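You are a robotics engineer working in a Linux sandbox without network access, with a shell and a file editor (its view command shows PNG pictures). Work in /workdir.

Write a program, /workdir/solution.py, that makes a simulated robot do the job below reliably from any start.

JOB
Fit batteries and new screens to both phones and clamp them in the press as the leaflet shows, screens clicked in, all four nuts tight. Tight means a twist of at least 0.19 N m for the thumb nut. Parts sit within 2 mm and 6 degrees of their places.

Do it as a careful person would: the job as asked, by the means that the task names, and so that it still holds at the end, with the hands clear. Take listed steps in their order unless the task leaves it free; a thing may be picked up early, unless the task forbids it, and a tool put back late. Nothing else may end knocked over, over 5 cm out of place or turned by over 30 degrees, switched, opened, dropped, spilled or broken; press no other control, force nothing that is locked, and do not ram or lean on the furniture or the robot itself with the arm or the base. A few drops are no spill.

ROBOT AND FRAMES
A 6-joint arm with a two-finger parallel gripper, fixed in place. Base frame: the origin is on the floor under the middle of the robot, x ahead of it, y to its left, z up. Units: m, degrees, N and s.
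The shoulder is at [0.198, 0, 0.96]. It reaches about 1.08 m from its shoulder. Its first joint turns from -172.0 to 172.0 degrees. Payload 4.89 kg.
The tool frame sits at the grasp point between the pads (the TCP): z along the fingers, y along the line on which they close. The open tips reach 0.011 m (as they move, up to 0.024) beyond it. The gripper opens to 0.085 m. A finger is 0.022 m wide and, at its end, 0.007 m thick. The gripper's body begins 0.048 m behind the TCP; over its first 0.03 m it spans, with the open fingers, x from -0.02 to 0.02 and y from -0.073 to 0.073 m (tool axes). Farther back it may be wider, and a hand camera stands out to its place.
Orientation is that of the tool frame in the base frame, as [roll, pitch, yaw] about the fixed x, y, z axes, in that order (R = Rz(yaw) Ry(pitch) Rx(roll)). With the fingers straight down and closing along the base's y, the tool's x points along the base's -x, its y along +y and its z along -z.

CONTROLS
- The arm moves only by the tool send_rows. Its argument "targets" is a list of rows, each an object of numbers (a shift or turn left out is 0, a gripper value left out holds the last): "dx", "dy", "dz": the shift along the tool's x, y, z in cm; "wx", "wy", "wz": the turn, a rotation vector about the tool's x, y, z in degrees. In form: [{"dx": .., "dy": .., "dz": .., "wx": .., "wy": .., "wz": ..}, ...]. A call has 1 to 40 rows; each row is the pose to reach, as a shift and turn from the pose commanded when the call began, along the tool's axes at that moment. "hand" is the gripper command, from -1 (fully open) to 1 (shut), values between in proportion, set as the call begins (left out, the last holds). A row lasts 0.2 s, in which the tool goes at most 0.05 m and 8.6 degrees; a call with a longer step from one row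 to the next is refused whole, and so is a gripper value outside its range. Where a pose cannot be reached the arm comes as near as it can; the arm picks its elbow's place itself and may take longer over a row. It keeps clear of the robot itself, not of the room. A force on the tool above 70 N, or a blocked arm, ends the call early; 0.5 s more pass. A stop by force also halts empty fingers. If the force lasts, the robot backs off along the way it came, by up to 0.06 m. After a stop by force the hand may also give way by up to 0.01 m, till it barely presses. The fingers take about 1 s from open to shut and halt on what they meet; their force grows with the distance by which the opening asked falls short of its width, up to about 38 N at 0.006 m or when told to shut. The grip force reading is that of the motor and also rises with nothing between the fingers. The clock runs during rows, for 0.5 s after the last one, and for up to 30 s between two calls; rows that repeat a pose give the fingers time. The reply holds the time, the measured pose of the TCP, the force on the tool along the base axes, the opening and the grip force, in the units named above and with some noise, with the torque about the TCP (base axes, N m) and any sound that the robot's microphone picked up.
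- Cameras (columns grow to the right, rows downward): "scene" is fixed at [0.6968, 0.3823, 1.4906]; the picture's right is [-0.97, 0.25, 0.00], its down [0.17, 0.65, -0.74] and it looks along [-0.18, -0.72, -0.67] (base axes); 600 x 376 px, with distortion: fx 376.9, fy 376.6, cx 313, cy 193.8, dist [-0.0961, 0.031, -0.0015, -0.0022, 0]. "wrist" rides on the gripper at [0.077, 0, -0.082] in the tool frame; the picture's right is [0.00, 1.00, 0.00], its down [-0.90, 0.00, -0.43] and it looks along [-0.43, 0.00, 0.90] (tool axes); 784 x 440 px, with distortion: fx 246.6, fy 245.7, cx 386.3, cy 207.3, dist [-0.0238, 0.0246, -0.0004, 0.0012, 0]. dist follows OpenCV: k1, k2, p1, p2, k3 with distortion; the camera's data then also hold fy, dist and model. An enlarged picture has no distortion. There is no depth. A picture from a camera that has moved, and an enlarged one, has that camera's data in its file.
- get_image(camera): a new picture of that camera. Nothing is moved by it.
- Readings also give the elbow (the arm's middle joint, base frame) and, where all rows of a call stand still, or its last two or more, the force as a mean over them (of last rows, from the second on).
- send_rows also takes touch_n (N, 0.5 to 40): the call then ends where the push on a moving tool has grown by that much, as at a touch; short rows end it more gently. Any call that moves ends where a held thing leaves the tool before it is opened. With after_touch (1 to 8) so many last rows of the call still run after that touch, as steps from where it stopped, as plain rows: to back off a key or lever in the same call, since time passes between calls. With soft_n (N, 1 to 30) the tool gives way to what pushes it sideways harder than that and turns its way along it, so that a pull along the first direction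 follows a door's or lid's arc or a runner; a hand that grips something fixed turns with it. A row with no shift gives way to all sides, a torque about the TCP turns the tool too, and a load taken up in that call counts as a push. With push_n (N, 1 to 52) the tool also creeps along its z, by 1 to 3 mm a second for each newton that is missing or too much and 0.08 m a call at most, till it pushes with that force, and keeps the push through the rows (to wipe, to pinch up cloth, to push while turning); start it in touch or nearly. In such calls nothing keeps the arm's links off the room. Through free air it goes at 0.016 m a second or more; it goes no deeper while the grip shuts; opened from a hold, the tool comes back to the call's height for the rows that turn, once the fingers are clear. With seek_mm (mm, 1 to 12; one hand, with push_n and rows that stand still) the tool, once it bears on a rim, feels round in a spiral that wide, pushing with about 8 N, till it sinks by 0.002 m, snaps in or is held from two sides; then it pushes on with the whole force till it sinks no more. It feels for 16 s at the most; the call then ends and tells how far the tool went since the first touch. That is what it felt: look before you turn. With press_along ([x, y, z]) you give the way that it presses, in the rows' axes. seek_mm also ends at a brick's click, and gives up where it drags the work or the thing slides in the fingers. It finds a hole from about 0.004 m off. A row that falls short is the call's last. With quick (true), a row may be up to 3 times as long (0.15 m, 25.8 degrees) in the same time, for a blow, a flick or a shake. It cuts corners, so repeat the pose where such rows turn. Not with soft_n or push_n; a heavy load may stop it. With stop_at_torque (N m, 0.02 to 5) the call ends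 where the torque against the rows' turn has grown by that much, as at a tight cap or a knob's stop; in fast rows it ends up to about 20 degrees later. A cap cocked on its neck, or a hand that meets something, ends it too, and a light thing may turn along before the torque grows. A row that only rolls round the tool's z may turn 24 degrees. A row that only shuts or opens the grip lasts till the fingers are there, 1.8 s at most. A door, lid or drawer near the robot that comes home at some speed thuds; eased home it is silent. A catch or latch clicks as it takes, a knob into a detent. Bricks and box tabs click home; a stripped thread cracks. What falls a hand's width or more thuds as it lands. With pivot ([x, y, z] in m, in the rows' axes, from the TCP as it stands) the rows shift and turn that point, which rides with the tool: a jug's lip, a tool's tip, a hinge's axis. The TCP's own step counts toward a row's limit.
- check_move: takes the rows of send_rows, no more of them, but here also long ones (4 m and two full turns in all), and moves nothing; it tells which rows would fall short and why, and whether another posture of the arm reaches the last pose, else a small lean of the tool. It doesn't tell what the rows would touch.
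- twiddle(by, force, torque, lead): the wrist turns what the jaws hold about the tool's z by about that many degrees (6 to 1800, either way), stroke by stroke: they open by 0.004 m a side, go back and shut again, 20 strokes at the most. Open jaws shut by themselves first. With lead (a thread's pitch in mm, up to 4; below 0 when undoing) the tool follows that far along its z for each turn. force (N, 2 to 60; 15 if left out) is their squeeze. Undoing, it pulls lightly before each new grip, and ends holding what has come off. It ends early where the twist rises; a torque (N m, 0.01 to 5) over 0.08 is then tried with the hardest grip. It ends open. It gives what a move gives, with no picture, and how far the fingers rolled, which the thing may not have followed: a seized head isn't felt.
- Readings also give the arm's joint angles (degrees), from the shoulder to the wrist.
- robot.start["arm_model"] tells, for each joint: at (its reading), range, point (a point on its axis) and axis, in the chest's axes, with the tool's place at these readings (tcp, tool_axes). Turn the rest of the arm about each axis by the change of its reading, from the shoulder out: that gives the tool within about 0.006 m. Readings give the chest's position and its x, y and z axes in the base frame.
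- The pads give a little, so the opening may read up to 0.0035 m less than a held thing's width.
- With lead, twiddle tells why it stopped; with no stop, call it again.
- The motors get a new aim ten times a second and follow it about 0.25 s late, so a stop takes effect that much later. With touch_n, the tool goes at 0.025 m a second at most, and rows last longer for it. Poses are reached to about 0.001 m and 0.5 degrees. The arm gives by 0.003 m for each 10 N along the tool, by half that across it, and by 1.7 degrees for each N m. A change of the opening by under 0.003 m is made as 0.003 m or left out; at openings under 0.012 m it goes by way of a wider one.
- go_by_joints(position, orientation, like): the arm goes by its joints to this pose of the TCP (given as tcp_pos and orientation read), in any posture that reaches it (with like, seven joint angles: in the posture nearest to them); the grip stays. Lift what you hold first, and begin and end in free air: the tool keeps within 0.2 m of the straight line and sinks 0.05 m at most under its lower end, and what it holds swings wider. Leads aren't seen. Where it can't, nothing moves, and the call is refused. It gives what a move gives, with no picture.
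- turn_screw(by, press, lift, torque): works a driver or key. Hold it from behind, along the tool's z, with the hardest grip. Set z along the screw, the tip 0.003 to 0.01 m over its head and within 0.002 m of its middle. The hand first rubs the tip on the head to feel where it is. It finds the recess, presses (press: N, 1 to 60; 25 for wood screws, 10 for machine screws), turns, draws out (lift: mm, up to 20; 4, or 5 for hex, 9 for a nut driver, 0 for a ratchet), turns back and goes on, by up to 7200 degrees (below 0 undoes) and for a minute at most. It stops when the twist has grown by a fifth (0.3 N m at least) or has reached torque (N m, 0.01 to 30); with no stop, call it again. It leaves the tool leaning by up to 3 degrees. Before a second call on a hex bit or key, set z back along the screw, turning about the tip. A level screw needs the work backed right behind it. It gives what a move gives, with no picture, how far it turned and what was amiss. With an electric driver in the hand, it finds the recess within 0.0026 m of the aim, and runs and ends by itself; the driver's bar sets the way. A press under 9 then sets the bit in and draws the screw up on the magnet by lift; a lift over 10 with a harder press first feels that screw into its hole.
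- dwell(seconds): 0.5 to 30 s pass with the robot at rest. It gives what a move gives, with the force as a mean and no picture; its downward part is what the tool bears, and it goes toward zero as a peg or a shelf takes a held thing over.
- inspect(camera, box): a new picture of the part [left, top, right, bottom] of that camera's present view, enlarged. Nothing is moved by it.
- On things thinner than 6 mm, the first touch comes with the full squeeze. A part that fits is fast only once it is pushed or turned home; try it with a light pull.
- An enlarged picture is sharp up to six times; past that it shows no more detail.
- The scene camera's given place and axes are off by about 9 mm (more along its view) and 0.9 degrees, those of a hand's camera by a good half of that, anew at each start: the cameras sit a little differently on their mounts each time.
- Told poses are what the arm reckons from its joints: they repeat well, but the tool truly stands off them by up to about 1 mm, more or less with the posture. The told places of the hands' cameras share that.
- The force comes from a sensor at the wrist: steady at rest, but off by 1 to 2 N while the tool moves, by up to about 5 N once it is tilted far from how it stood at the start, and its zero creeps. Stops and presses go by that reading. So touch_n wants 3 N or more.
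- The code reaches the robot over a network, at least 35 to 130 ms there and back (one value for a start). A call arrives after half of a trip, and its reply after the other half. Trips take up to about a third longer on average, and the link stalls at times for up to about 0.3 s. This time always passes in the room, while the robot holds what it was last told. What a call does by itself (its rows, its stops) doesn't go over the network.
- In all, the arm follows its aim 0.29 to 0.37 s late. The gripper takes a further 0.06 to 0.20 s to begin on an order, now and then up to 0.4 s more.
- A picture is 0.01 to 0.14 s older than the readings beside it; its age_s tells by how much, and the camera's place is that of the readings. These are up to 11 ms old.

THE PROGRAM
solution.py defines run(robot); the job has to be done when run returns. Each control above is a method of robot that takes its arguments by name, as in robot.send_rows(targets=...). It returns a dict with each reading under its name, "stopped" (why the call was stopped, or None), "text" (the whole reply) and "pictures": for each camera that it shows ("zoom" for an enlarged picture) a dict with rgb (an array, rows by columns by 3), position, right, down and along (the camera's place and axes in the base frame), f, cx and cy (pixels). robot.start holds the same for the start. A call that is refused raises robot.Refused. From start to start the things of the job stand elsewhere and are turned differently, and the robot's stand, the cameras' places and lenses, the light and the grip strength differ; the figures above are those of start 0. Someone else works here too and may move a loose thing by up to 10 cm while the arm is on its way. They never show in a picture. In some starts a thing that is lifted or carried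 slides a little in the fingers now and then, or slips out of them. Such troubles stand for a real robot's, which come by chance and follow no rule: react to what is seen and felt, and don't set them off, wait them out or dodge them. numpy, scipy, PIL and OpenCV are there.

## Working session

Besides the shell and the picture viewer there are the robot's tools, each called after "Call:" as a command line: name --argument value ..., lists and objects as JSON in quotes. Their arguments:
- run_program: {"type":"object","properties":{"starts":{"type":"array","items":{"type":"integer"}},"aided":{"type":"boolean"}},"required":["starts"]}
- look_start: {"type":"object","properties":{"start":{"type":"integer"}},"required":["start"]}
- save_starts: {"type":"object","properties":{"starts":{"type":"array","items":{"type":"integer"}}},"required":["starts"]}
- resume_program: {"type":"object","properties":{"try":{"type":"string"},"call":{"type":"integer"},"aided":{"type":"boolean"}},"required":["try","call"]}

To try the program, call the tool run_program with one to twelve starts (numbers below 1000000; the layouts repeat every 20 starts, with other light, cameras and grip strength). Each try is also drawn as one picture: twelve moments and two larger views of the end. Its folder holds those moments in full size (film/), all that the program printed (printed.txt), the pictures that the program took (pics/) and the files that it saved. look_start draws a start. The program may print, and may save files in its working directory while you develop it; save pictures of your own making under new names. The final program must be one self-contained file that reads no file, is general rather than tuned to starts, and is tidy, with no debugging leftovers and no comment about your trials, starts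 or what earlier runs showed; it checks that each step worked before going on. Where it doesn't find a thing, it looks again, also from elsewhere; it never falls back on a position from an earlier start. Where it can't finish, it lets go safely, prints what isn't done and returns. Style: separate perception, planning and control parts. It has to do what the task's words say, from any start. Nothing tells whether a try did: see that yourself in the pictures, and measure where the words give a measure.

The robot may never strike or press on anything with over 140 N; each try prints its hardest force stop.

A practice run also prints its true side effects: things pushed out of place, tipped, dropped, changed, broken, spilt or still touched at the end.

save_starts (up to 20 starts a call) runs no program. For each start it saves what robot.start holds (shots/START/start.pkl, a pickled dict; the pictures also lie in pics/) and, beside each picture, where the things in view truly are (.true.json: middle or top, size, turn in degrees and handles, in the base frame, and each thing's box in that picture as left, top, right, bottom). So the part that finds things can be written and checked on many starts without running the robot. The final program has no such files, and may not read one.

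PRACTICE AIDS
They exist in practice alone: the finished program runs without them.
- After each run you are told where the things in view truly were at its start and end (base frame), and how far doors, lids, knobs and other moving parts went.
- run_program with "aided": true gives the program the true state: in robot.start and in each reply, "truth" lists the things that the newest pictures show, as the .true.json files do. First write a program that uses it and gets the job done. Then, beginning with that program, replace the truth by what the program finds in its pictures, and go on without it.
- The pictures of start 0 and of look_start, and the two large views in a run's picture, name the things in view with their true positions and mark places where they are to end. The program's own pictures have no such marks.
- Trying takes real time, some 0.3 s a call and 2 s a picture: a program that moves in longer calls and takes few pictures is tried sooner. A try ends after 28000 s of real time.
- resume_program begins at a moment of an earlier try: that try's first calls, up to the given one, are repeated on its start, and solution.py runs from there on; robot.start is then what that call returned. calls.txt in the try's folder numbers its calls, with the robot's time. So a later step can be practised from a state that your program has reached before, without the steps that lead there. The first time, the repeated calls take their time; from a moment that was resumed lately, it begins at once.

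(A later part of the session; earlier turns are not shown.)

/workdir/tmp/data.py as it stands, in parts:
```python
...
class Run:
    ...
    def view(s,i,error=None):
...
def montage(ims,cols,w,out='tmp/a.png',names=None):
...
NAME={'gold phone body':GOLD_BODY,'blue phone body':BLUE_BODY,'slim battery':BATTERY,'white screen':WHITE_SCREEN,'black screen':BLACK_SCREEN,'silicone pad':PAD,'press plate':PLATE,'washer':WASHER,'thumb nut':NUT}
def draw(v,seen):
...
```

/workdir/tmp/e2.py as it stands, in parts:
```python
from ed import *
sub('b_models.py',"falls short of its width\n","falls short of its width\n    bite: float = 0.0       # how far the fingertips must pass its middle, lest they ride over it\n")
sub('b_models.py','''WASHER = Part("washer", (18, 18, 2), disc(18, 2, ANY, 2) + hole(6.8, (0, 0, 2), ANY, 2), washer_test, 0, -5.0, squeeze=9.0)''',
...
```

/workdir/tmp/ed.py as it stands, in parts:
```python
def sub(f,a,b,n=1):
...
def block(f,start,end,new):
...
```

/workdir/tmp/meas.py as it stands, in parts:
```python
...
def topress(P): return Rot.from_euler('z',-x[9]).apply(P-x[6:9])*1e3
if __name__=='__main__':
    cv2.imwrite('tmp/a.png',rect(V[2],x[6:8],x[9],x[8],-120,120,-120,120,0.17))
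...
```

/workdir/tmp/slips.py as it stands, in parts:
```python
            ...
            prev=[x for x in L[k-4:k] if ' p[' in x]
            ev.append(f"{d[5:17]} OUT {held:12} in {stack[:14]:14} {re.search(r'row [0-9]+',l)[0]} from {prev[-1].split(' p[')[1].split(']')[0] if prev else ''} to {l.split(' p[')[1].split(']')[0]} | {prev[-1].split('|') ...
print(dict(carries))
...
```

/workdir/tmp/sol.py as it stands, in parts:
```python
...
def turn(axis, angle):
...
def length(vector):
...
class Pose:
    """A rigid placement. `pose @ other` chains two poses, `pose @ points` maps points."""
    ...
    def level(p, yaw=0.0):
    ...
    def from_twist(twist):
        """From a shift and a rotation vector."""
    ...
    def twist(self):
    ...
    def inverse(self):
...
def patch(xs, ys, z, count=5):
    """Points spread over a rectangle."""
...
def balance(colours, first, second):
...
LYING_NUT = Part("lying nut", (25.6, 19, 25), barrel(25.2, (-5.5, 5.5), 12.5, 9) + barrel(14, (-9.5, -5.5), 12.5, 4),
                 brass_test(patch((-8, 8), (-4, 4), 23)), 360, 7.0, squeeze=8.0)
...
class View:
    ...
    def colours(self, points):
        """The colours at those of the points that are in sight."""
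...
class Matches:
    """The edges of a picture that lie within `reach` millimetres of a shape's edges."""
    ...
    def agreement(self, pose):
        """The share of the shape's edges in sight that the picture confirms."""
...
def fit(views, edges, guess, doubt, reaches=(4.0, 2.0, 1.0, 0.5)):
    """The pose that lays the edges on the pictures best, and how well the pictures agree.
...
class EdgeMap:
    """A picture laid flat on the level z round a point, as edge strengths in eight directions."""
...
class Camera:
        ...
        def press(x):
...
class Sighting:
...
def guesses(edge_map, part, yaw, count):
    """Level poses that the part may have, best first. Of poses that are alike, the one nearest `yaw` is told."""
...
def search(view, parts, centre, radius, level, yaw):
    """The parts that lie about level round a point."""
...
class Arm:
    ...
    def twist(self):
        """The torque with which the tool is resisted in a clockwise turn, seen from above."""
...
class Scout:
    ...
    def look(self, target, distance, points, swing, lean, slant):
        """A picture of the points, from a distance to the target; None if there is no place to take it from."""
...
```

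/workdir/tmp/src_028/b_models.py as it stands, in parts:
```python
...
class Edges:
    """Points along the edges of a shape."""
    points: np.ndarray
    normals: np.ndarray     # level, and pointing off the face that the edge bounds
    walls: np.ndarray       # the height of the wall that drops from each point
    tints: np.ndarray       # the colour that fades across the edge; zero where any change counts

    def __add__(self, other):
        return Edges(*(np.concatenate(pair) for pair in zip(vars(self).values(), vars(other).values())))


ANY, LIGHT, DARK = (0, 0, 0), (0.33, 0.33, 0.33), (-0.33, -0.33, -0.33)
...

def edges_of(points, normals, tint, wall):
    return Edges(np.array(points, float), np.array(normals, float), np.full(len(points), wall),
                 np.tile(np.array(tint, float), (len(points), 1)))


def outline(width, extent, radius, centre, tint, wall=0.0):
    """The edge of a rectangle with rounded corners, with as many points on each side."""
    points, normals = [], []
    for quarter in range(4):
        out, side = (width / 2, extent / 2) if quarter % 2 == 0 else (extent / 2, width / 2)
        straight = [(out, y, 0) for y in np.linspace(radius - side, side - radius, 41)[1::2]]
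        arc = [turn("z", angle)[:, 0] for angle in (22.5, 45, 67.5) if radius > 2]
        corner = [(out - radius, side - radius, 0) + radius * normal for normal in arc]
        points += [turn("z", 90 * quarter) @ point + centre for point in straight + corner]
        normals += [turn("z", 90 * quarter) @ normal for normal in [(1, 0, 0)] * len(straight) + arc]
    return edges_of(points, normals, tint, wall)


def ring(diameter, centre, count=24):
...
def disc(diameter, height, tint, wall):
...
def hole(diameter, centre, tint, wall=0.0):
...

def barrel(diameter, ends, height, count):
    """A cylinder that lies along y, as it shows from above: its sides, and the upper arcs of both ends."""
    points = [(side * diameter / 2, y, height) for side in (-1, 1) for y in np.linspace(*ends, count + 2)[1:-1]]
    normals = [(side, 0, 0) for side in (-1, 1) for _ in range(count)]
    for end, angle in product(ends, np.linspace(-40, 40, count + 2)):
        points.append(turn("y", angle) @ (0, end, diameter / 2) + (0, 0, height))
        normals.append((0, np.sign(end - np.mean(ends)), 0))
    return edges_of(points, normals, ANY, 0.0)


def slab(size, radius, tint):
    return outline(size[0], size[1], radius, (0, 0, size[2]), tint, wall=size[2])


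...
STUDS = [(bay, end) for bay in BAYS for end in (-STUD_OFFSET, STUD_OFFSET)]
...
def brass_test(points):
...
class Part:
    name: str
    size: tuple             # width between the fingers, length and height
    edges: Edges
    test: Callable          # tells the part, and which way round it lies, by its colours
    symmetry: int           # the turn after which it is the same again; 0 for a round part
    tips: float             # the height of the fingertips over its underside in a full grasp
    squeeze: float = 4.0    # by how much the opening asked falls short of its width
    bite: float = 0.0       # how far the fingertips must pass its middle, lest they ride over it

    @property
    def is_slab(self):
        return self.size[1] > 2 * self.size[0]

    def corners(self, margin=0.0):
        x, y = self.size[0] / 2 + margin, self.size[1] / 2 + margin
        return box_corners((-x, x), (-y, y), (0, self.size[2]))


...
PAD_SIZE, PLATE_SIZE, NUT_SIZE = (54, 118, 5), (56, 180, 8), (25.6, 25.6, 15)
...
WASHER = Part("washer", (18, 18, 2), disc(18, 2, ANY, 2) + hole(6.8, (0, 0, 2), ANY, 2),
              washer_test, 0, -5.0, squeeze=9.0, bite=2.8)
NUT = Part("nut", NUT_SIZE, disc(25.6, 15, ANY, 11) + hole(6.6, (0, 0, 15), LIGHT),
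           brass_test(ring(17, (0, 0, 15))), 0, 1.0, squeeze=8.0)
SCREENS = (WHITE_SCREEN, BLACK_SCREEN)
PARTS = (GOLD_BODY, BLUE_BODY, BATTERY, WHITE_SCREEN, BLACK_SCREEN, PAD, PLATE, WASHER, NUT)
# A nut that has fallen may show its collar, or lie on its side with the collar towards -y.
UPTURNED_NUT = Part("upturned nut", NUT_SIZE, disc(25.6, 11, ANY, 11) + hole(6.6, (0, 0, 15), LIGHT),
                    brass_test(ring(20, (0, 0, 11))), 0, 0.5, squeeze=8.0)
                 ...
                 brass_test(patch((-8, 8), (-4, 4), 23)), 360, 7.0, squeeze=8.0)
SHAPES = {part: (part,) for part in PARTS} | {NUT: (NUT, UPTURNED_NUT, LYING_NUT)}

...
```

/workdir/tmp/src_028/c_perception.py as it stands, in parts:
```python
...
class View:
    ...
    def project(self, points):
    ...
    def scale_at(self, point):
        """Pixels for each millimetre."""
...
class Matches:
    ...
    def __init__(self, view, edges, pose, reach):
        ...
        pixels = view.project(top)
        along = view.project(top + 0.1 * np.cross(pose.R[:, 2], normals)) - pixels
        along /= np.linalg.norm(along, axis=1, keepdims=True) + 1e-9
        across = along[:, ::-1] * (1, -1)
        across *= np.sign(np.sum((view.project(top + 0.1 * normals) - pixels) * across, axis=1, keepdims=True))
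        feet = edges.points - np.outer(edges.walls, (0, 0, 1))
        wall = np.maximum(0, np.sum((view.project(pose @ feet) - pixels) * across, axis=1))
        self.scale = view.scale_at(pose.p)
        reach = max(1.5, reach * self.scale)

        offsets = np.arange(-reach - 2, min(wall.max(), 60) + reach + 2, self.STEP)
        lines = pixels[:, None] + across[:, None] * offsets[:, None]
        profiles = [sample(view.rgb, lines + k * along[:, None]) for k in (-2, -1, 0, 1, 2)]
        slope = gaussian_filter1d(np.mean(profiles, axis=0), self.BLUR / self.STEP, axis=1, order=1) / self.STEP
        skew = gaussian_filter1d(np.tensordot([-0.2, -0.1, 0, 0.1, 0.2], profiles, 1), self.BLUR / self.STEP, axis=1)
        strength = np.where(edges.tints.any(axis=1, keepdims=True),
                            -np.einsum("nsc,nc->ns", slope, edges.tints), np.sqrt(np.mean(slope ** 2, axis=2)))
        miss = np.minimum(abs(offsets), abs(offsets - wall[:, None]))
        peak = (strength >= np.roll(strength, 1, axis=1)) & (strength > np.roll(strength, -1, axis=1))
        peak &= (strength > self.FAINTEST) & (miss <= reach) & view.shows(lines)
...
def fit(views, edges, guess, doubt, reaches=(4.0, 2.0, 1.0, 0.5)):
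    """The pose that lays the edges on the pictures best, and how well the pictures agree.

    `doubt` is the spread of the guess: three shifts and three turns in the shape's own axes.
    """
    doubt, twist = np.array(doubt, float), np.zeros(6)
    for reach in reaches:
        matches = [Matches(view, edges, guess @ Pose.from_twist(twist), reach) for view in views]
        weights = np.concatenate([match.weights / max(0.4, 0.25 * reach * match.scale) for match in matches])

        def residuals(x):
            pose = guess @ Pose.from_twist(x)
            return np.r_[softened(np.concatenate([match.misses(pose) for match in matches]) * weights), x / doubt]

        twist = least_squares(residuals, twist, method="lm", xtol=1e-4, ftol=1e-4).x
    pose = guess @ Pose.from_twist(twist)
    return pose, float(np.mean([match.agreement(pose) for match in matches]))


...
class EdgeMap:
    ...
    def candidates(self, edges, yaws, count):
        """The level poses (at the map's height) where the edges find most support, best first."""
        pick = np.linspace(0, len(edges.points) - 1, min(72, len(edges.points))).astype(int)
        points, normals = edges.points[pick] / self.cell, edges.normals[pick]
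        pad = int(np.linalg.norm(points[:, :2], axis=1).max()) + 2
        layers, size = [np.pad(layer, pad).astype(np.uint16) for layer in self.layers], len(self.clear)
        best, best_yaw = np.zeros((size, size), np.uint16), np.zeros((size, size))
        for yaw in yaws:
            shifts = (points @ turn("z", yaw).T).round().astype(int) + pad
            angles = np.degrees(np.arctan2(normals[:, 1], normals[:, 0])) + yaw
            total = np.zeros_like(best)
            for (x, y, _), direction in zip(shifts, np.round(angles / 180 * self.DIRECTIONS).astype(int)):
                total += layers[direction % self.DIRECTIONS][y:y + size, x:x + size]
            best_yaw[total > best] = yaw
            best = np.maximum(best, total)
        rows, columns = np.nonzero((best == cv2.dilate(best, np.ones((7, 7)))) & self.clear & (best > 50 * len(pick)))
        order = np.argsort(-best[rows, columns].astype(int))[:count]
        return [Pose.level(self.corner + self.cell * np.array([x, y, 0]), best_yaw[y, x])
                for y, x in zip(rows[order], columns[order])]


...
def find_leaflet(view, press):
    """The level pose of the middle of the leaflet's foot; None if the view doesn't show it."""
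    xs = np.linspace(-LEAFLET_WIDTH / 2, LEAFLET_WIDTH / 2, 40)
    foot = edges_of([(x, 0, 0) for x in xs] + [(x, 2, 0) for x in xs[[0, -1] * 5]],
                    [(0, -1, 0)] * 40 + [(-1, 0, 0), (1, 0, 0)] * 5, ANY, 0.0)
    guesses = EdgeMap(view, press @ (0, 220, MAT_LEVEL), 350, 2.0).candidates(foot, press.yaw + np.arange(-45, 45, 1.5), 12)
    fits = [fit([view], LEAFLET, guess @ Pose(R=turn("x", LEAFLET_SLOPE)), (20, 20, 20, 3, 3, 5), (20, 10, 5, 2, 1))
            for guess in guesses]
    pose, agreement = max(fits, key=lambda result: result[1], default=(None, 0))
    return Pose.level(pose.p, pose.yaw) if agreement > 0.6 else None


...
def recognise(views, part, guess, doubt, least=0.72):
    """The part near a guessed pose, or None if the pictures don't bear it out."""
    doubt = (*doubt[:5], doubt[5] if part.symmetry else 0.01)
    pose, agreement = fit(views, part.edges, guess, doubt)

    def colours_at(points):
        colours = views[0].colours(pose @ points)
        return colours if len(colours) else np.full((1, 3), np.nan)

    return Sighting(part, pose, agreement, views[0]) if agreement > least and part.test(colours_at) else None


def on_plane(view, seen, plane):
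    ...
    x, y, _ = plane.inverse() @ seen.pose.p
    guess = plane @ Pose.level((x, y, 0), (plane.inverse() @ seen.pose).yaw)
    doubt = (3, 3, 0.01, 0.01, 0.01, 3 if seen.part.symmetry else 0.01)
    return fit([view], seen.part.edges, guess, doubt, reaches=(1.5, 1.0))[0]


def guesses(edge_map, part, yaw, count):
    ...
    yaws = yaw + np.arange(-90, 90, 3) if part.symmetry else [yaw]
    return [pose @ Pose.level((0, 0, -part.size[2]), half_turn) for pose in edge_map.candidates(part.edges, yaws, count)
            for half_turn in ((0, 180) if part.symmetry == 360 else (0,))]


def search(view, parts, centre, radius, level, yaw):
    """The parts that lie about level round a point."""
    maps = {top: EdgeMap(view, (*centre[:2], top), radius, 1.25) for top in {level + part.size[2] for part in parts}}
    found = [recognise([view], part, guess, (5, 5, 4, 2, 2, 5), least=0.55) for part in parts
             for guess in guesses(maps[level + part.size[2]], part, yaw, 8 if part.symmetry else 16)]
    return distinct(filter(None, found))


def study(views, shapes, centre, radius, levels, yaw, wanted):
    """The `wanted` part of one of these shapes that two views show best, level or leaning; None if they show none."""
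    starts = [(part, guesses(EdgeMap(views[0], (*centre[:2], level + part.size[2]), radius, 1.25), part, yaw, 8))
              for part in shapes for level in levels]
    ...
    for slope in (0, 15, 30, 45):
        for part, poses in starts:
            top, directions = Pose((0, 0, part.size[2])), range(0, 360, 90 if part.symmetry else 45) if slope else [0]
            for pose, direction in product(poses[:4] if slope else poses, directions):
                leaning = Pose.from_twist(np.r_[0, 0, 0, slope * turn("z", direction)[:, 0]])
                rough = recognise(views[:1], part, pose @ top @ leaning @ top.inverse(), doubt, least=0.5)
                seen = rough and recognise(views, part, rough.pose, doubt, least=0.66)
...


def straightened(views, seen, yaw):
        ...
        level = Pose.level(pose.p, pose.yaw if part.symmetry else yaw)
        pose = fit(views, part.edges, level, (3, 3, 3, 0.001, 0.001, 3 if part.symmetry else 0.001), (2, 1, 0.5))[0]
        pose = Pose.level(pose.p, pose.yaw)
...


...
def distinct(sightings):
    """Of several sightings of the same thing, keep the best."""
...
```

```bash
cd /workdir && cat > tmp/slides.py <<'EOF'
import sys,re,glob,collections
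import numpy as np
for d in sorted(glob.glob('runs/0[12]*/trace.txt')):
    L=open(d).read().split('\n'); first=None
    for k,l in enumerate(L):
        if l.startswith('> take'): first=None; name=l[7:].split(' #')[0][:12]; done=False
        if l.startswith(('> settle','> spin','> nip','> feel')): first=None; done=True
        m=re.search(r'\| (.{6}) \[(.*?)\] t(\S+)',l)
        if m and 'name' in dir() and not done:
            v=np.array([float(x) for x in m[2].split()]+[float(m[3]) if m[3]!='None' else 0])
            if first is None: first=v; prev=l
            elif (np.linalg.norm(v[:3]-first[:3])>2.2 or abs(v[3]-first[3])>1.5) and 'touch' not in l and 'hand' not in l:
                print(d[5:17],name,'slide',v-first,'from',re.sub(' +',' ',prev.split(' p[')[1].split(']')[0]),'to',re.sub(' +',' ',l.split(' p[')[1].split(']')[0])); first=v
            prev=l
EOF
python3 tmp/slides.py | tail -60
```

```text
023_start23/ washer slide [ 1.  1. -2.  0.] from 327.3 -7.4 36.8 to 103.5 -65.5 37.3
023_start23/ nut slide [-1.  2.  0.  0.] from -110.2 81.1 80.7 to -51.2 78.1 81. 
023_start31/ white screen slide [1. 0. 2. 0.] from -275.9 -115.7 68.1 to -52.2 0.9 67.9
023_start31/ plate slide [ 0.  0. 13.  0.] from 191.7 29.6 14.5 to 191.6 29.5 27.1
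023_start31/ nut slide [ -1.   0.  -1. -44.] from -106.9 49.1 88.7 to -52.1 70.1 87.9
025_start20/ white screen slide [-1.  1.  5.  0.] from  -39.6 -167.7 5.5 to  -39.4 -167.8 19.1
025_start20/ white screen slide [ 1. -2.  0.  0.] from  -40.2 -168.5 20.6 to  -40.5 -168.5 9. 
025_start20/ washer slide [ -9.  -0.   6. 180.] from  67.8 -143.3 11.  to  68. -144.2 22.6
025_start24/ white screen slide [1. 0. 4. 0.] from  -40.5 -167.4 5.5 to  -40.5 -167.7 19.2
025_start24/ washer slide [13.  0.  4.  0.] from  62.4 -141.6 11.7 to  62.4 -141.8 23.3
025_start24/ washer slide [-2. -0.  1.  0.] from  62.8 -152.3 12.5 to  62.8 -152.6 23.9
025_start24/ washer slide [-21.   0.   0.   0.] from  64.3 -139.8 10.9 to  63.5 -140.4 22.7
026_start20/ washer slide [11.  0.  5.  0.] from  -3.3 -173.8 12.4 to  -3.1 -174.1 23.5
026_start20/ washer slide [-21.  -0.   1.   0.] from  -1.9 -183.1 12.4 to  -2.1 -183.8 23.8
026_start20/ washer slide [19.  0. -1.  0.] from  -2.2 -182.6 12.5 to  -2.4 -182.7 24.2
026_start20/ washer slide [-20.   0.   1.   0.] from  -3. -177.1 12.7 to  -2.8 -177.2 27.6
026_start20/ washer slide [22. -0. -2.  0.] from  -3.4 -173.1 12.2 to  -3.7 -173.4 22.9
026_start24/ washer slide [10.  0.  4.  0.] from  -0.2 -156.1 12.2 to  -0.3 -156.3 24. 
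026_start24/ washer slide [-20.   0.   1.   0.] from  0.5 -170.5 11.9 to  1. -171.1 23.5
026_start24/ washer slide [21.  0. -1.  0.] from  1.5 -169.1 12.5 to  1.8 -169.2 24.1
026_start24/ washer slide [-22.   0.   1.   0.] from  2.4 -167.3 12.6 to  2.4 -168.5 23.8
026_start24/ washer slide [24.  0. -1.  0.] from  3.3 -165.8 12.4 to  3.3 -166.2 27.5
026_start24/ washer slide [-24.   0.   0.   0.] from  5.1 -172. 12.4 to  4.5 -173.1 23. 
026_start24/ washer slide [3. 1. 2. 0.] from  4.6 -170.2 12.4 to  4.6 -171.5 23.5
027_start21/ pad slide [0. 0. 3. 0.] from  326.7 -144.8 68.3 to 51.9 0. 68.1
027_start21/ washer slide [  0.   1.   0. -35.] from 105.1 44.2 70.8 to 51.8 80.2 71.1
027_start21/ nut slide [  0.   1.   0. -11.] from -110. -33.4 73.9 to -51.7 -78.2 74.4
027_start21/ upturned nut slide [  0.  -1.   1. -90.] from  -99.4 -164.8 83.2 to  -99.6 -164.5 82.5
027_start22/ white screen slide [  1.   0.   0. -15.] from -187. -82.3 69.8 to -52.4 -0.5 69.4
027_start22/ pad slide [ 0.  1. -1. -5.] from -130.4 -33.5 71.1 to -53.5 1. 70.2
027_start22/ washer slide [0. 1. 0. 6.] from -53.6 -79.8 58.8 to -53.9 -79. 65.4
027_start25/ washer slide [  0.   1.   1. -14.] from -104.2 19.7 70.3 to -43.9 42.1 70.5
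029_start102 blue phone b slide [-1. -0.  3.  1.] from  167.6 -144.6 68.4 to 51.4 0.2 68.4
```

```bash
cd /workdir && sed -i "s/{held:12}/{str(held):12}/" tmp/slips.py && python3 tmp/slips.py | cut -c1-170; python3 tmp/slides.py | grep -v '^02[4-7]' | cut -c1-150 | head -70
```

```text
{'gold phone b': 9, 'blue phone b': 9, 'battery': 19, 'white screen': 9, 'black screen': 9, 'pad': 15, 'plate': 17, 'washer': 33, 'nut': 18, 'upturned nut': 2}
017_start38/ OUT None in pick washer row 3 from -325.7 -12.7 23.3 to -325.6 -12.7 34.2 | 
018_start20/ OUT None in turn_nut nut a row 2 from -51.5 77.6 53.3 to -51.1 77.6 75.8 | thumb [-0. 0. 21.] t0
018_start20/ OUT None in turn_nut nut a row 2 from -52.4 -77.8 51.6 to -52.3 -77.6 74. | 
018_start20/ OUT None in turn_nut nut a row 2 from -51.4 78.1 51.7 to -51.1 79.1 75.3 | thumb [ 1. -0. 20.] t0
018_start20/ OUT None in turn_nut nut a row 2 from -52.4 -77.8 52.9 to -52.4 -77.9 75.8 | 
018_start20/ OUT None in turn_nut nut a row 2 from -52.5 -78.1 53. to -52.4 -78.1 75.5 | 
018_start20/ OUT None in turn_nut nut a row 2 from -51.4 78.1 51.3 to -51.2 78.8 74.8 | thumb [ 1. -0. 19.] t0
018_start20/ OUT None in turn_nut nut a row 2 from -52.4 -77.9 52.3 to -52.3 -77.6 75.1 | 
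018_start20/ OUT None in turn_nut nut a row 2 from -51.4 78.3 52.4 to -51.5 78.5 75.2 | thumb [ 1. -0. 20.] t0
018_start21/ OUT None in place white sc row 6 from -287.6 -127.2 68.6 to -102.4 -27.2 67.8 | white [ 1. -0. 17.] t0
018_start22/ OUT None in turn_nut nut a row 2 from -53.1 78.1 59.2 to -53.1 78.3 81.8 | thumb [ 1. 0. 23.] t0
018_start22/ OUT None in turn_nut nut a row 2 from -53.3 77.1 58.6 to -53.3 76.9 80.4 | thumb [ 0. 0. 23.] t0
018_start22/ OUT None in turn_nut nut a row 2 from -53.4 77.8 57.6 to -53.4 77.8 80.3 | thumb [ 1. 0. 22.] t0
018_start22/ OUT None in turn_nut nut a row 2 from -53.3 77.9 57.5 to -53.6 78.1 80.4 | thumb [ 1. 0. 22.] t0
018_start22/ OUT None in turn_nut nut a row 2 from -53.3 78.2 57.8 to -53.1 78.3 80.4 | thumb [ 1. 0. 22.] t0
018_start22/ OUT None in turn_nut nut a row 2 from -53.3 77.9 57.5 to -53.5 77.8 79.9 | thumb [ 1. 0. 22.] t0
018_start22/ OUT None in turn_nut nut a row 2 from -53.5 77.5 58.2 to -53.3 77.6 80.8 | thumb [ 0. 0. 23.] t0
018_start23/ OUT None in place blue pho row 6 from 191.3 -129.7 68. to 51.9 0.3 68. | blue p [ 2. -0. 18.] t0
018_start23/ OUT None in turn_nut nut a row 2 from -51. -78.7 52. to -51. -78.8 74.7 | 
018_start23/ OUT None in turn_nut nut a row 2 from 53. -78.6 51.9 to 52.9 -78.5 74.9 | 
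018_start24/ OUT None in place plate in row 5 from 184. 49.5 67.7 to 52.6 0.6 68.1 | press [ 0. 0. 16.] t0
018_start25/ OUT None in turn_nut nut a row 2 from 51.3 -78.5 51.7 to 51.3 -78.4 74.4 | 
018_start26/ OUT None in pick washer row 3 from -72. -70.3 45.7 to -71.9 -70.2 48. | 
018_start27/ OUT None in turn_nut nut a row 2 from -52.3 -78.5 52.6 to -52.2 -78.6 74.4 | thumb [ 1. 0. 22.] t0
018_start28/ OUT None in pick battery row 3 from -249. 20. 22.5 to -249.2 19.8 34.7 | slim b [ 0. 0. 21.] t0
018_start28/ OUT None in place plate in row 2 from 179. 87.2 30.8 to 179. 87.4 68.1 | press [ 0. 0. 15.] t0
018_start29/ OUT None in place blue pho row 2 from 165.9 -137.1 31.8 to 165.7 -136.9 68.4 | blue p [ 1. 0. 17.] t0
018_start30/ OUT None in pick gold phon row 4 from -233.8 -140.4 19.7 to -233.7 -140.6 31.8 | gold p [ 1. -0. 15.] t0
018_start30/ OUT None in place plate in row 2 from 175.5 33.3 31. to 175.8 33.1 69. | press [ 0. -1. 15.] t0
018_start30/ OUT None in turn_nut nut a row 2 from -52.7 -77.9 52.4 to -52.7 -78.3 74.6 | thumb [ 0. 0. 21.] t0
018_start30/ OUT None in turn_nut nut a row 2 from -51.9 77.9 52. to -52. 77.9 74.4 | thumb [-1. -1. 20.] t0
018_start30/ OUT None in turn_nut nut a row 2 from -52.5 -77.6 52.4 to -52.7 -77.9 74.8 | thumb [ 0. 1. 21.] t0
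018_start30/ OUT None in turn_nut nut a row 2 from -51.9 77.9 51.9 to -51.7 78.2 74.4 | thumb [-1. -1. 20.] t0
018_start30/ OUT None in turn_nut nut a row 2 from -52.5 -78. 52.7 to -52.5 -77.9 75.2 | thumb [-0. 1. 22.] t0
018_start30/ OUT None in turn_nut nut a row 2 from -51.8 78.5 52. to -51.9 78.6 74.5 | thumb [ 0. -0. 20.] t0
018_start31/ OUT None in place pad in t row 2 from 364.9 -148.9 31.8 to 365.1 -148.9 67.7 | silico [-1. -0. 18.] t0
018_start31/ OUT None in turn_nut nut a row 2 from 51.9 -78.2 51.7 to 51.7 -78.4 74.3 | 
022_start21/ OUT None in place nut at t row 3 from 444.6 5.4 23.4 to 444.9 5.4 80.5 | 
022_start23/ OUT None in pick plate row 3 from 187.4 45.5 14. to 187.4 46.1 28.6 | press [ 2. -1. 11.] t0
022_start23/ OUT None in place nut at t row 3 from -243.8 87.6 28.9 to -243.8 87.6 80.1 | thumb [ 1. -1. 19.] t1
022_start28/ OUT None in pick white scr row 3 from 18.5 -159.4 19.5 to 20.1 -160.2 86.6 | 
022_start28/ OUT None in pick white scr row 3 from 0.4 -161.4 12.2 to 1.4 -161.5 14.8 | 
022_start28/ OUT None in pick white scr row 2 from 4.8 -161.4 12.3 to 5.5 -160.9 15.8 | 
022_start28/ OUT None in pick white scr row 3 from 14.9 -161. 12.9 to 15.4 -160.8 14.5 | 
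022_start28/ OUT None in place plate in row 3 from 179. 87. 26.7 to 179.1 87.2 68.5 | press [ 0. -0. 12.] t0
022_start31/ OUT None in place nut at t row 9 from -264.1 110.5 67.8 to -52.7 -77.3 68.2 | thumb [ 0. -2. 17.] t1
023_start31/ OUT plate in place plate in row 1 from 191.6 29.5 27.1 to 191.7 29.4 42.1 | press [ 1. -1. 24.] t0
023_start31/ OUT nut in place nut at t row 7 from -449.5 -91.3 40.4 to -304.4 -29.4 40.6 | thumb [-0. -0. 20.] t0
027_start21/ OUT washer in take washer row 3 from -102.5 -69.4 26.8 to -102.4 -68.5 26.6 | 
027_start21/ OUT washer in take washer row 3 from -363.5 2.6 17.3 to -362.3 2.6 19.2 | 
027_start22/ OUT washer in take washer row 3 from 61.7 24.6 46.9 to 61.7 24.8 47.3 | 
027_start22/ OUT washer in take washer row 3 from 63. 32.5 47.4 to 61.8 33.5 49.1 | 
027_start22/ OUT washer in take washer row 3 from 75.7 21.3 47.2 to 75.5 21.1 56.1 | washer [12. 0. 23.] t1
023_start23/ washer slide [ 1.  1. -2.  0.] from 327.3 -7.4 36.8 to 103.5 -65.5 37.3
023_start23/ nut slide [-1.  2.  0.  0.] from -110.2 81.1 80.7 to -51.2 78.1 81. 
023_start31/ white screen slide [1. 0. 2. 0.] from -275.9 -115.7 68.1 to -52.2 0.9 67.9
023_start31/ plate slide [ 0.  0. 13.  0.] from 191.7 29.6 14.5 to 191.6 29.5 27.1
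023_start31/ nut slide [ -1.   0.  -1. -44.] from -106.9 49.1 88.7 to -52.1 70.1 87.9
029_start102 blue phone b slide [-1. -0.  3.  1.] from  167.6 -144.6 68.4 to 51.4 0.2 68.4
```

```bash
cd /workdir && grep -n -A30 '^> set_down upturned nut #782' runs/027_start21/trace.txt | cut -c1-200 | cut -d- -f2- ; python3 - <<'EOF'
import sys; sys.path.insert(0,'tmp')
from data import *
R=Run('runs/027_start21')
I=[i for i,l in enumerate(R.log) if 770<l['call']<810]
montage([R.view(i).rgb for i in I],4,440,names=[f"{i} {R.log[i]['call']} {R.log[i]['tag']}" for i in I])
for i in I[-5:-4]: print([(t['name'],(R.press.inverse()@(1000*np.array(t['centre']))).round(1),t.get('tilt'),t['yaw'],t['size']) for t in R.log[i]['truth'] if 'nut' in t['name']])
EOF
```

```text
1262:> set_down upturned nut #782 55
    #783 1119.2 send {} p[-141.2   43.5   39.8] F[ 1.2  1.5 -0.8] T-0.1 gap 25.6/43.2 | thumb  [ 3. -0. 21.] t180
    #784 1121.9 send {} p[ -98.7 -164.3   40.4] F[ 1.9  1.5 -0.7] T-0.15 gap 25.6/43.3 | thumb  [ 2. -0. 20.] t180
    #785 1123.3 send {} p[ -99.4 -164.8   83.2] F[ 0.8  1.4 -1.5] T-0.08 gap 25.6/43.3 | thumb  [ 3. -1. 21.] t180
    #786 1128.0 send {} p[ -99.6 -164.5   82.5] F[1.2 1.  0.2] T0.0 gap 25.6/42.0 | thumb  [ 3. -1. 21.] t90
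    #787 1129.1 send {} p[ -99.1 -164.1   78.7] F[ 1.9  1.7 -0.8] T-0.01 gap 25.6/42.0 | thumb  [ 3. -0. 20.] t90
    #788 1131.5 send {} p[ -99.3 -164.5   17.8] F[ 1.7  1.2 -0.2] T-0.01 gap 25.6/41.7 | thumb  [ 3. -1. 20.] t90
    #789 1133.2 send {'touch_n': 5.0} p[ -99.1 -164.6    9. ] F[2.  1.7 0.8] T0.0 gap 25.6/42.0 !! stopped in row 6: touch | thumb  [ 3. -0. 21.] t90
    #790 1134.8 send {'hand': 0.19} p[ -99.1 -164.6    9. ] F[1.6 1.3 0.2] T-0.02 gap 34.4/0.0
    #791 1135.9 send {} p[ -99.1 -164.3   33.8] F[ 1.2  2.2 -0.3] T0.07 gap 34.4/0.1
< set_down upturned nut: None (16s)
< bring nut at the back in the gold bay: False (25s)
> examine nut #791 [ -99.1 -164.3    0.     0.     0.     0. ] 90
    #792 1137.9 send {'hand': -1.0} p[ -99.1 -164.7   80.3] F[ 1.3  1.3 -0.5] T0.01 gap 85.1/0.1
    #793 1141.4 send {'hand': -1.0} p[ -97.1 -128.4  126.5] F[-0.5  1.4 -0.2] T0.01 gap 85.1/0.0
    #794 picture 170
    #795 1143.1 send {'hand': -1.0} p[ -96.7 -206.4   90.4] F[-0.6  0.1  0.3] T0.02 gap 85.1/0.1
    #796 picture 171
< examine nut: None (24s)
> scan  #796
    #797 1160.6 send {'hand': -1.0} p[ -96.7 -106.6  232.5] F[ 0.   0.5 -0.2] T0.02 gap 85.1/0.1
    #798 picture 172
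< scan : None (9s)
> examine nut #798 [ -79.7 -161.4  -10.     0.     0.     0. ] 25
    #799 1163.4 send {'hand': -1.0} p[-77.8 -83.1  82.1] F[-0.6  0.7  0.5] T0.04 gap 85.1/0.1
    #800 picture 173
    #801 1164.9 send {'hand': -1.0} p[ -77.6 -150.1   79.6] F[ 0.3 -0.1  0. ] T0.02 gap 85.1/0.1
    #802 1166.0 send {'hand': -1.0} p[ -78.  -150.2   66.4] F[0.1 0.4 0.4] T0.02 gap 85.1/0.1
    #803 picture 174
< examine nut: None (6s)
> examine nut #803 [-46.3 -67.3  -1.6   3.7  -0.7  -0. ] 25
[('thumb nut', array([ -80.9, -162.5,   -1.6]), 90, 135.0, [0.026, 0.026, 0.015]), ('thumb nut', array([-51.3, -79. ,  37.4]), 0, -23.0, [0.026, 0.026, 0.015])]
```

View /workdir/tmp/a.png

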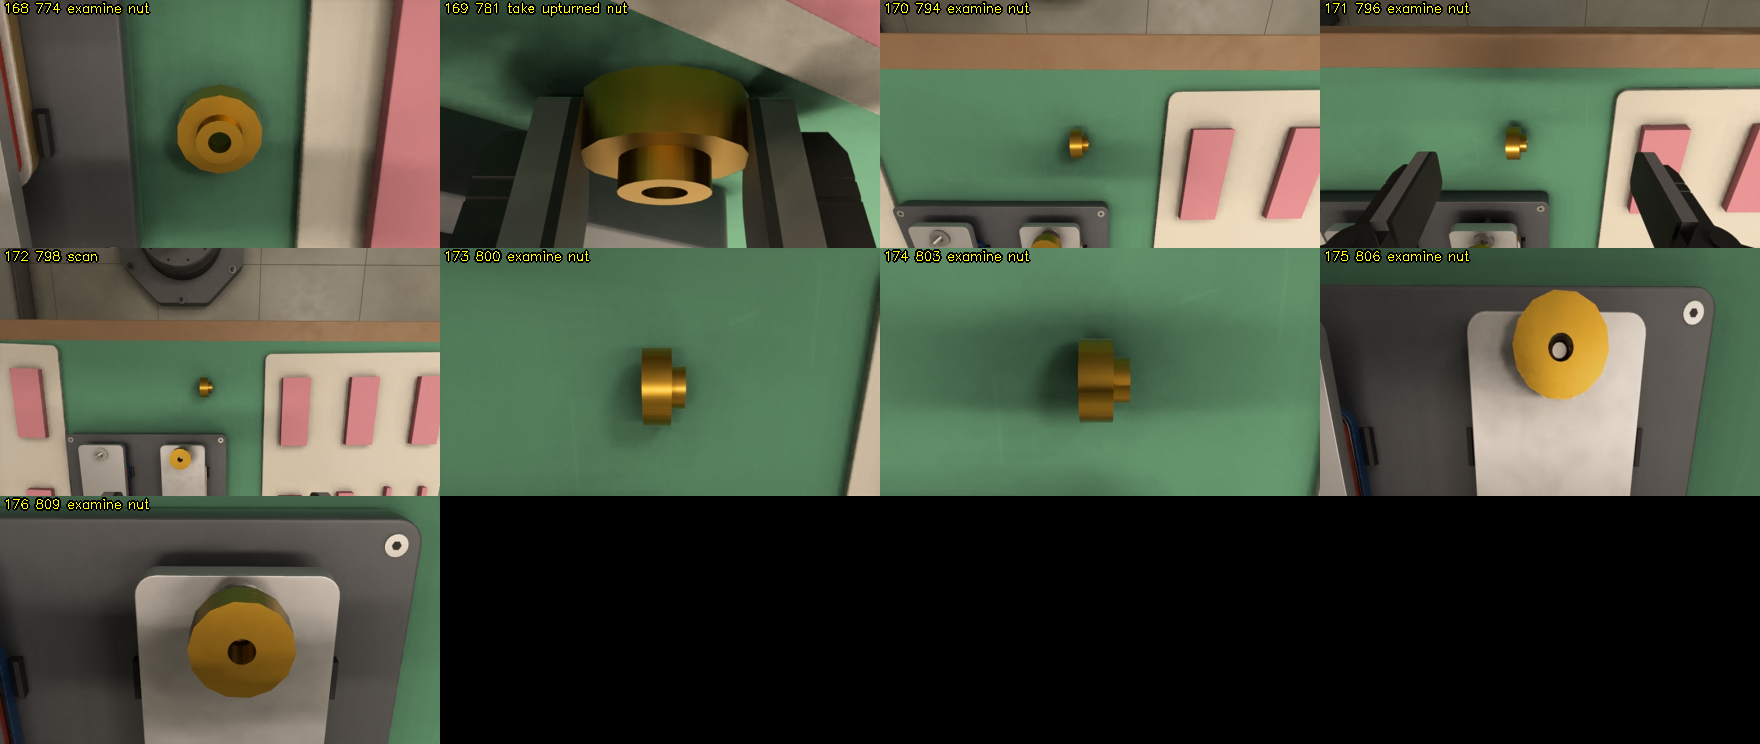

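```bash
cd /workdir && cat > tmp/t8.py <<'EOF'
from data import *
R=Run('runs/027_start21')
vs=[R.view(173),R.view(174)]
ims=[]
g=R.press@Pose.level((-80.9,-162.5,-14),-90)
pose,a=fit(vs,LYING_NUT.edges,g,(6,6,12,15,15,8)); print((R.press.inverse()@pose).twist(),a)
for v in vs:
    ims.append(draw(v,[Sighting(LYING_NUT,pose,a,v)])[100:340,260:520]); f=v.colours(pose@patch((-8,8),(-4,4),23)); print(balance(f,0,2),balance(f,1,2),balance(f,0,1))
    print(Matches(v,LYING_NUT.edges,pose,0.5).agreement(pose),Matches(v,LYING_NUT.edges,pose,0.5).found.astype(int))
c=R.press@(-79.7,-161.4,-10)
for p in guesses(EdgeMap(vs[0],(*c[:2],c[2]+25),38,1.25),LYING_NUT,R.press.yaw,8): print((R.press.inverse()@p).twist())
montage(ims,2,600)
EOF
python3 tmp/t8.py
```

```text
[ -79.36 -159.83  -14.02    6.59    7.14  -89.83] 0.6333333333333333
0.6452105045318604 0.5501109957695007 0.15711729228496552
0.6833333333333333 [0 1 1 1 1 1 1 1 1 0 1 1 1 1 1 1 1 1 0 0 0 0 0 0 0 0 0 0 0 1 1 1 1 1 1 1 1 1 1 1 1 1 1 1 1 1 1 1 1 1 1 1 1 1 0 0 0 0 0 0]
0.6486791968345642 0.5499269366264343 0.1593029648065567
0.55 [0 1 1 1 0 1 1 1 1 0 1 1 1 1 1 1 1 1 0 0 0 0 0 0 0 0 0 0 0 1 1 1 1 1 1 1 1 1 1 1 1 1 1 1 1 1 1 1 1 1 1 1 1 1 0 0 0 0 0 0]
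[ -80.59 -158.75  -10.      0.      0.     -6.  ]
[ -80.59 -158.75  -10.      0.      0.    174.  ]
[ -68.21 -156.97  -10.      0.      0.    -84.  ]
[ -68.21 -156.97  -10.      0.      0.     96.  ]
[ -94.73 -160.53  -10.      0.      0.     84.  ]
[ -94.73 -160.53  -10.     -0.     -0.    -96.  ]
```

View /workdir/tmp/a.png

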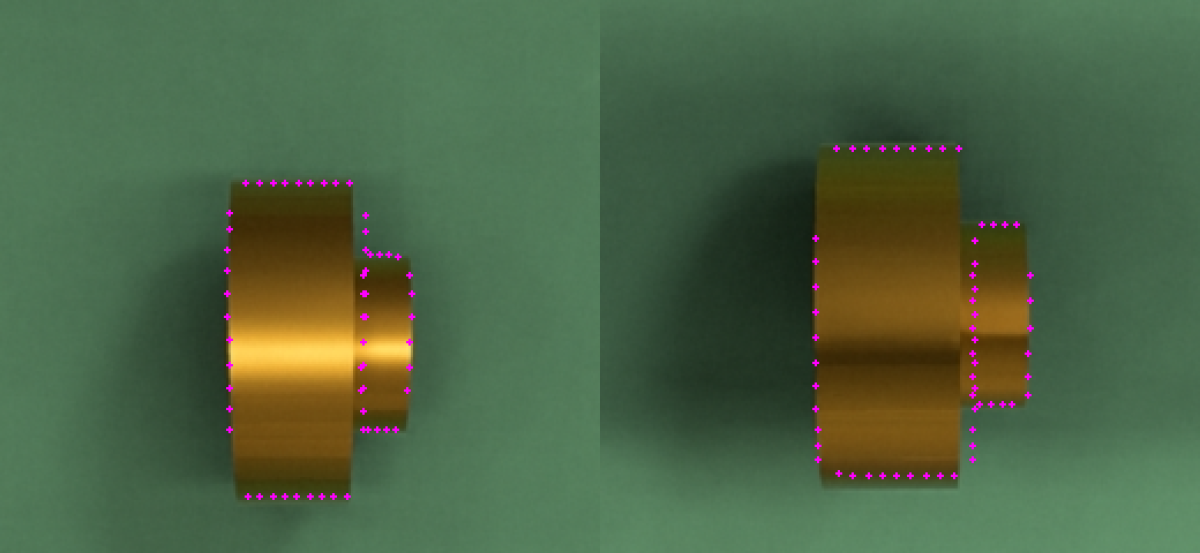

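```bash
cd /workdir/tmp && cat > e3.py <<'EOF'
from ed import *
sub('b_models.py',"zero where any change counts\n","zero where any change counts\n    bulges: np.ndarray      # for points on the axis of a cylinder: how far out its side shows\n")
block('b_models.py','def edges_of','def outline','''def edges_of(points, normals, tint, wall=0.0, bulge=0.0):
    count = len(points)
    return Edges(np.array(points, float), np.array(normals, float), np.full(count, wall),
                 np.tile(np.array(tint, float), (count, 1)), np.full(count, bulge))


''')
block('b_models.py','def barrel','def slab','''def barrel(diameter, ys, height):
    """The sides of a cylinder that lies along y."""
    axis = [(0, y, height) for y in ys]
    return edges_of(2 * axis, [(side, 0, 0) for side in (-1, 1) for _ in ys], ANY, bulge=diameter / 2)


def barrel_end(diameter, y, height, count):
    """The upper arc of the end of a cylinder that lies along y."""
    arc = [turn("y", angle) @ (0, y, diameter / 2) + (0, 0, height) for angle in np.linspace(-50, 50, count)]
    return edges_of(arc, [(0, np.sign(y), 0)] * count, ANY)


''')
block('b_models.py','NUT = Part("nut"','SCREENS =','''NUT = Part("nut", NUT_SIZE, disc(25.6, 15, ANY, 10) + hole(6.6, (0, 0, 15), LIGHT),
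           brass_test(ring(17, (0, 0, 15))), 0, 1.0, squeeze=8.0)
''')
block('b_models.py','UPTURNED_NUT = Part','SHAPES =','''UPTURNED_NUT = Part("upturned nut", NUT_SIZE, disc(25.6, 10, ANY, 10) + hole(6.6, (0, 0, 15), LIGHT),
                    brass_test(ring(20, (0, 0, 10))), 0, 0.5, squeeze=8.0)
LYING_NUT = Part("lying nut", (25.6, 20, 25),
                 barrel(25.6, np.linspace(-4, 4, 9), 12.5) + barrel_end(25.6, 5, 12.5, 14) + barrel_end(25.6, -5, 12.5, 10)
                 + barrel(14.4, np.linspace(-9, -6.5, 5), 12.5) + barrel_end(14.4, -10, 12.5, 10),
                 brass_test(patch((-8, 8), (-4, 4), 23)), 360, 7.0, squeeze=8.0)
''')
sub('b_models.py','''    def corners(self, margin''','''    @property
    def face(self):
        """The middle of the edges by which it is known."""
        return Pose((0, 0, self.edges.points[:, 2].mean()))

    def corners(self, margin''')
sub('c_perception.py','''        reach = max(1.5, reach * self.scale)
''','''        reach, bulge = max(1.5, reach * self.scale), edges.bulges * self.scale
''')
sub('c_perception.py',"lines = pixels[:, None] + across[:, None] * offsets[:, None]","lines = (pixels + across * bulge[:, None])[:, None] + across[:, None] * offsets[:, None]")
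sub('c_perception.py',"points, normals = edges.points[pick] / self.cell, edges.normals[pick]","points, normals = (edges.points + edges.normals * edges.bulges[:, None])[pick] / self.cell, edges.normals[pick]")
sub('c_perception.py',"[(1, 0, 0)] * 5, ANY, 0.0)","") if 0 else None
sub('c_perception.py',"(1, 0, 0)] * 5, ANY, 0.0)","(1, 0, 0)] * 5, ANY)")
sub('c_perception.py',"pose @ Pose.level((0, 0, -part.size[2]), half_turn)","pose @ Pose.level(-part.face.p, half_turn)")
block('c_perception.py','    maps = {top:','    return distinct(filter','''    maps = {rise: EdgeMap(view, (*centre[:2], level + rise), radius, 1.25) for rise in {part.face.p[2] for part in parts}}
    found = [recognise([view], part, guess, (5, 5, 4, 2, 2, 5), least=0.55) for part in parts
             for guess in guesses(maps[part.face.p[2]], part, yaw, 8 if part.symmetry else 16)]
''')
sub('c_perception.py',"EdgeMap(views[0], (*centre[:2], level + part.size[2]), radius, 1.25)","EdgeMap(views[0], (*centre[:2], level + part.face.p[2]), radius, 1.25)")
sub('c_perception.py',"top, directions = Pose((0, 0, part.size[2])), range(0, 360, 90 if part.symmetry else 45) if slope else [0]","directions = range(0, 360, 90 if part.symmetry else 45) if slope else [0]")
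sub('c_perception.py',"pose @ top @ leaning @ top.inverse()","pose @ part.face @ leaning @ part.face.inverse()")
EOF
python3 e3.py; cd ..; ./build.sh; cat > tmp/t9.py <<'EOF'
from data import *
import sys
# replays every examine of the given runs (optionally only of one part) and compares with the truth
P={p.name:p for p in PARTS}
def replay(d,only=None,show=False):
    R=Run(d); out=[]
    for i,l in enumerate(R.log):
        if 'examine' not in l: continue
        name,pose,margin,levels,n,old=l['examine']
        if only and name!=only: continue
        part=P[name]; pose=Pose(*pose); vs=[R.view(i+k) for k in range(n)]
        tr=[t for k in range(n) for t in (R.log[i+k]['truth'] or []) if NAME.get(t['name']) is part]
        tr=[t for t in tr if length((1000*np.array(t['centre'])-pose.p)[:2])<part.size[1]/2+margin and not (part in (NUT,WASHER) and min(length((R.press.inverse()@(1000*np.array(t['centre'])))[:2]-s) for s in STUDS)<3)]
        wanted=lambda s: not (part in (NUT,WASHER) and min(length((R.press.inverse()@s.pose.p)[:2]-q) for q in STUDS)<5)
        t0=time.time(); s=study(vs,SHAPES[part],pose.p,part.size[1]/2+margin,pose.p[2]+np.array(levels),R.press.yaw,wanted)
        t=min(tr,key=lambda t:length(1000*np.array(t['centre'])-(s.pose.p if s else pose.p)),default=None)
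        mid=s and s.pose@((0,-2.5,12.5) if s.part is LYING_NUT else (0,0,s.part.size[2]/2))
        err=None if not(s and t) else (R.press.R.T@(mid-1000*np.array(t['centre']))).round(1)
        print(d[5:],i,margin,'truth',t and ((R.press.inverse()@(1000*np.array(t['centre']))).round(0),t.get('tilt')),'->',s and (s.part.name,round(s.pose.tilt),round(s.agreement,2)),err,f'{time.time()-t0:.0f}s')
        if s: out.append(draw(vs[-1],[s]))
        else: out.append(vs[-1].rgb)
    return out
if __name__=='__main__':
    ims=replay(sys.argv[1],sys.argv[2] if len(sys.argv)>2 else None); montage(ims[:24],6,300)
EOF
python3 tmp/t9.py runs/027_start21 nut
```

```text
027_start21 149 25 truth (array([-305.,  146.,   -7.]), 0) -> ('nut', 0, 1.0) [-0.7  1.1  0. ] 0s
027_start21 153 90 truth None -> ('nut', 13, 0.71) None 15s
027_start21 155 25 truth (array([-225.,   58.,    0.]), 13) -> ('nut', 12, 0.99) [-0.7  0.2 -1.1] 0s
027_start21 161 25 truth (array([-404.,  195.,   -7.]), 0) -> ('nut', 0, 1.0) [-0.2  0.3  0.3] 0s
027_start21 165 90 truth (array([-134.,   49.,   -7.]), 180) -> ('upturned nut', 0, 1.0) [-0.6  1.1  0.6] 2s
027_start21 167 25 truth (array([-134.,   49.,   -7.]), 180) -> ('upturned nut', 0, 1.0) [-0.7  1.2  0.5] 0s
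027_start21 170 90 truth (array([ -81., -162.,   -2.]), 90) -> ('lying nut', 78, 0.72) [-0.1  0.6  0.8] 15s
027_start21 173 25 truth (array([ -81., -162.,   -2.]), 90) -> ('lying nut', 39, 0.77) [ 0.2 -1.   3.3] 2s
027_start21 175 25 truth None -> None None 7s
027_start21 177 25 truth None -> ('nut', 0, 0.99) None 0s
027_start21 183 25 truth None -> ('nut', 0, 1.0) None 0s
027_start21 187 90 truth None -> None None 16s
027_start21 190 25 truth None -> ('upturned nut', 0, 1.0) None 0s
027_start21 193 90 truth (array([ -80., -163.,   -2.]), 90) -> ('lying nut', 17, 0.66) [-1.5  0.4 24.1] 15s
027_start21 196 25 truth (array([ -80., -163.,   -2.]), 90) -> None None 3s
027_start21 198 25 truth None -> None None 7s
027_start21 201 25 truth None -> None None 7s
027_start21 203 25 truth None -> None None 7s
027_start21 218 25 truth (array([ -80., -163.,   -2.]), 90) -> ('lying nut', 24, 0.88) [-0.7 -0.6 25.6] 3s
027_start21 220 25 truth None -> None None 7s
027_start21 222 25 truth None -> None None 7s
027_start21 224 25 truth None -> None None 6s
027_start21 226 25 truth None -> None None 7s
027_start21 228 25 truth None -> None None 6s
027_start21 231 25 truth None -> None None 7s
027_start21 233 25 truth None -> None None 6s
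```

```bash
cd /workdir/tmp && cat > e4.py <<'EOF'
from ed import *
sub('b_models.py','''    @property
    def face(self):''','''    @property
    def freedom(self):
        """Which of the three shifts and the three turns change its look."""
        return np.array([1, 1, 1, 1, not self.edges.bulges.any(), self.symmetry > 0])

    @property
    def face(self):''')
sub('c_perception.py','''    doubt = (*doubt[:5], doubt[5] if part.symmetry else 0.01)
    pose, agreement = fit(views, part.edges, guess, doubt)
''','''    pose, agreement = fit(views, part.edges, guess, part.freedom * doubt)
''')
sub('c_perception.py','''    doubt, twist = np.array(doubt, float), np.zeros(6)''','''    doubt, twist = np.maximum(doubt, 0.001), np.zeros(6)''')
sub('c_perception.py','''    doubt = (3, 3, 0.01, 0.01, 0.01, 3 if seen.part.symmetry else 0.01)
    return fit([view], seen.part.edges, guess, doubt, reaches=(1.5, 1.0))[0]''','''    return fit([view], seen.part.edges, guess, seen.part.freedom * (3, 3, 0, 0, 0, 3), reaches=(1.5, 1.0))[0]''')
sub('c_perception.py',"level, (3, 3, 3, 0.001, 0.001, 3 if part.symmetry else 0.001), (2, 1, 0.5))[0]","level, part.freedom * (3, 3, 3, 0, 0, 3), (2, 1, 0.5))[0]")
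sub('c_perception.py','Pose.from_twist(np.r_[0, 0, 0, slope * turn("z", direction)[:, 0]])','Pose.from_twist(part.freedom * np.r_[0, 0, 0, slope * turn("z", direction)[:, 0]])')
EOF
python3 e4.py; cd ..; ./build.sh; cat > tmp/t8.py <<'EOF'
from data import *
R=Run('runs/027_start21')
ims=[]
for i in (173,196,170):
  vs=[R.view(i),R.view(i+1)]
  g=R.press@Pose.level((-78.4,-162.5,-14),-90)
  pose,a=fit(vs,LYING_NUT.edges,g,LYING_NUT.freedom*(6,6,12,15,15,8)); print((R.press.inverse()@pose).twist(),a)
  for v in vs:
    c=v.project(pose@(0,0,12)).astype(int); r=int(20*v.scale_at(pose.p))
    ims.append(draw(v,[Sighting(LYING_NUT,pose,a,v)])[max(0,c[1]-r):c[1]+r,c[0]-r:c[0]+r])
    m=Matches(v,LYING_NUT.edges,pose,0.5); print(m.agreement(pose),''.join(map(str,m.found.astype(int))))
  c=R.press@(-79.7,-161.4,-10)
  print([(R.press.inverse()@p).twist()[[0,1,5]].round(0) for p in guesses(EdgeMap(vs[0],(*c[:2],c[2]+LYING_NUT.face.p[2]),38,1.25),LYING_NUT,R.press.yaw,8)[::2]])
montage(ims,6,300)
EOF
python3 tmp/t8.py
```

```text
[ -77.98 -163.48  -10.53    1.56   -1.56  -89.72] 0.6935483870967742
0.7580645161290323 11111111111111111111111111111110111101111000000000101111111100
0.7258064516129032 10000000011111111101111111111111011101001111111111110111111111
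[array([ -79., -162.,  -90.])]
[ -79.89 -162.29  -12.09   -3.22    3.22  -88.74] 0.49193548387096775
0.532258064516129 11111111111110010111111111111111000000000011111111000000000000
0.5 11111111100000000000001111111111000000000111110111110000001111
[array([ -80., -163.,  -90.]), array([ -69., -165.,  -90.]), array([ -96., -163.,   87.])]
[ -79.04 -161.71  -13.63   -0.4     0.4   -89.25] 0.5483870967741935
0.6451612903225806 11111111101111111100111111111111011111011101111011110111011011
0.46774193548387094 11111111101111111100011111110111001111100111111011110001101000
[array([ -79., -164.,  -90.])]
```

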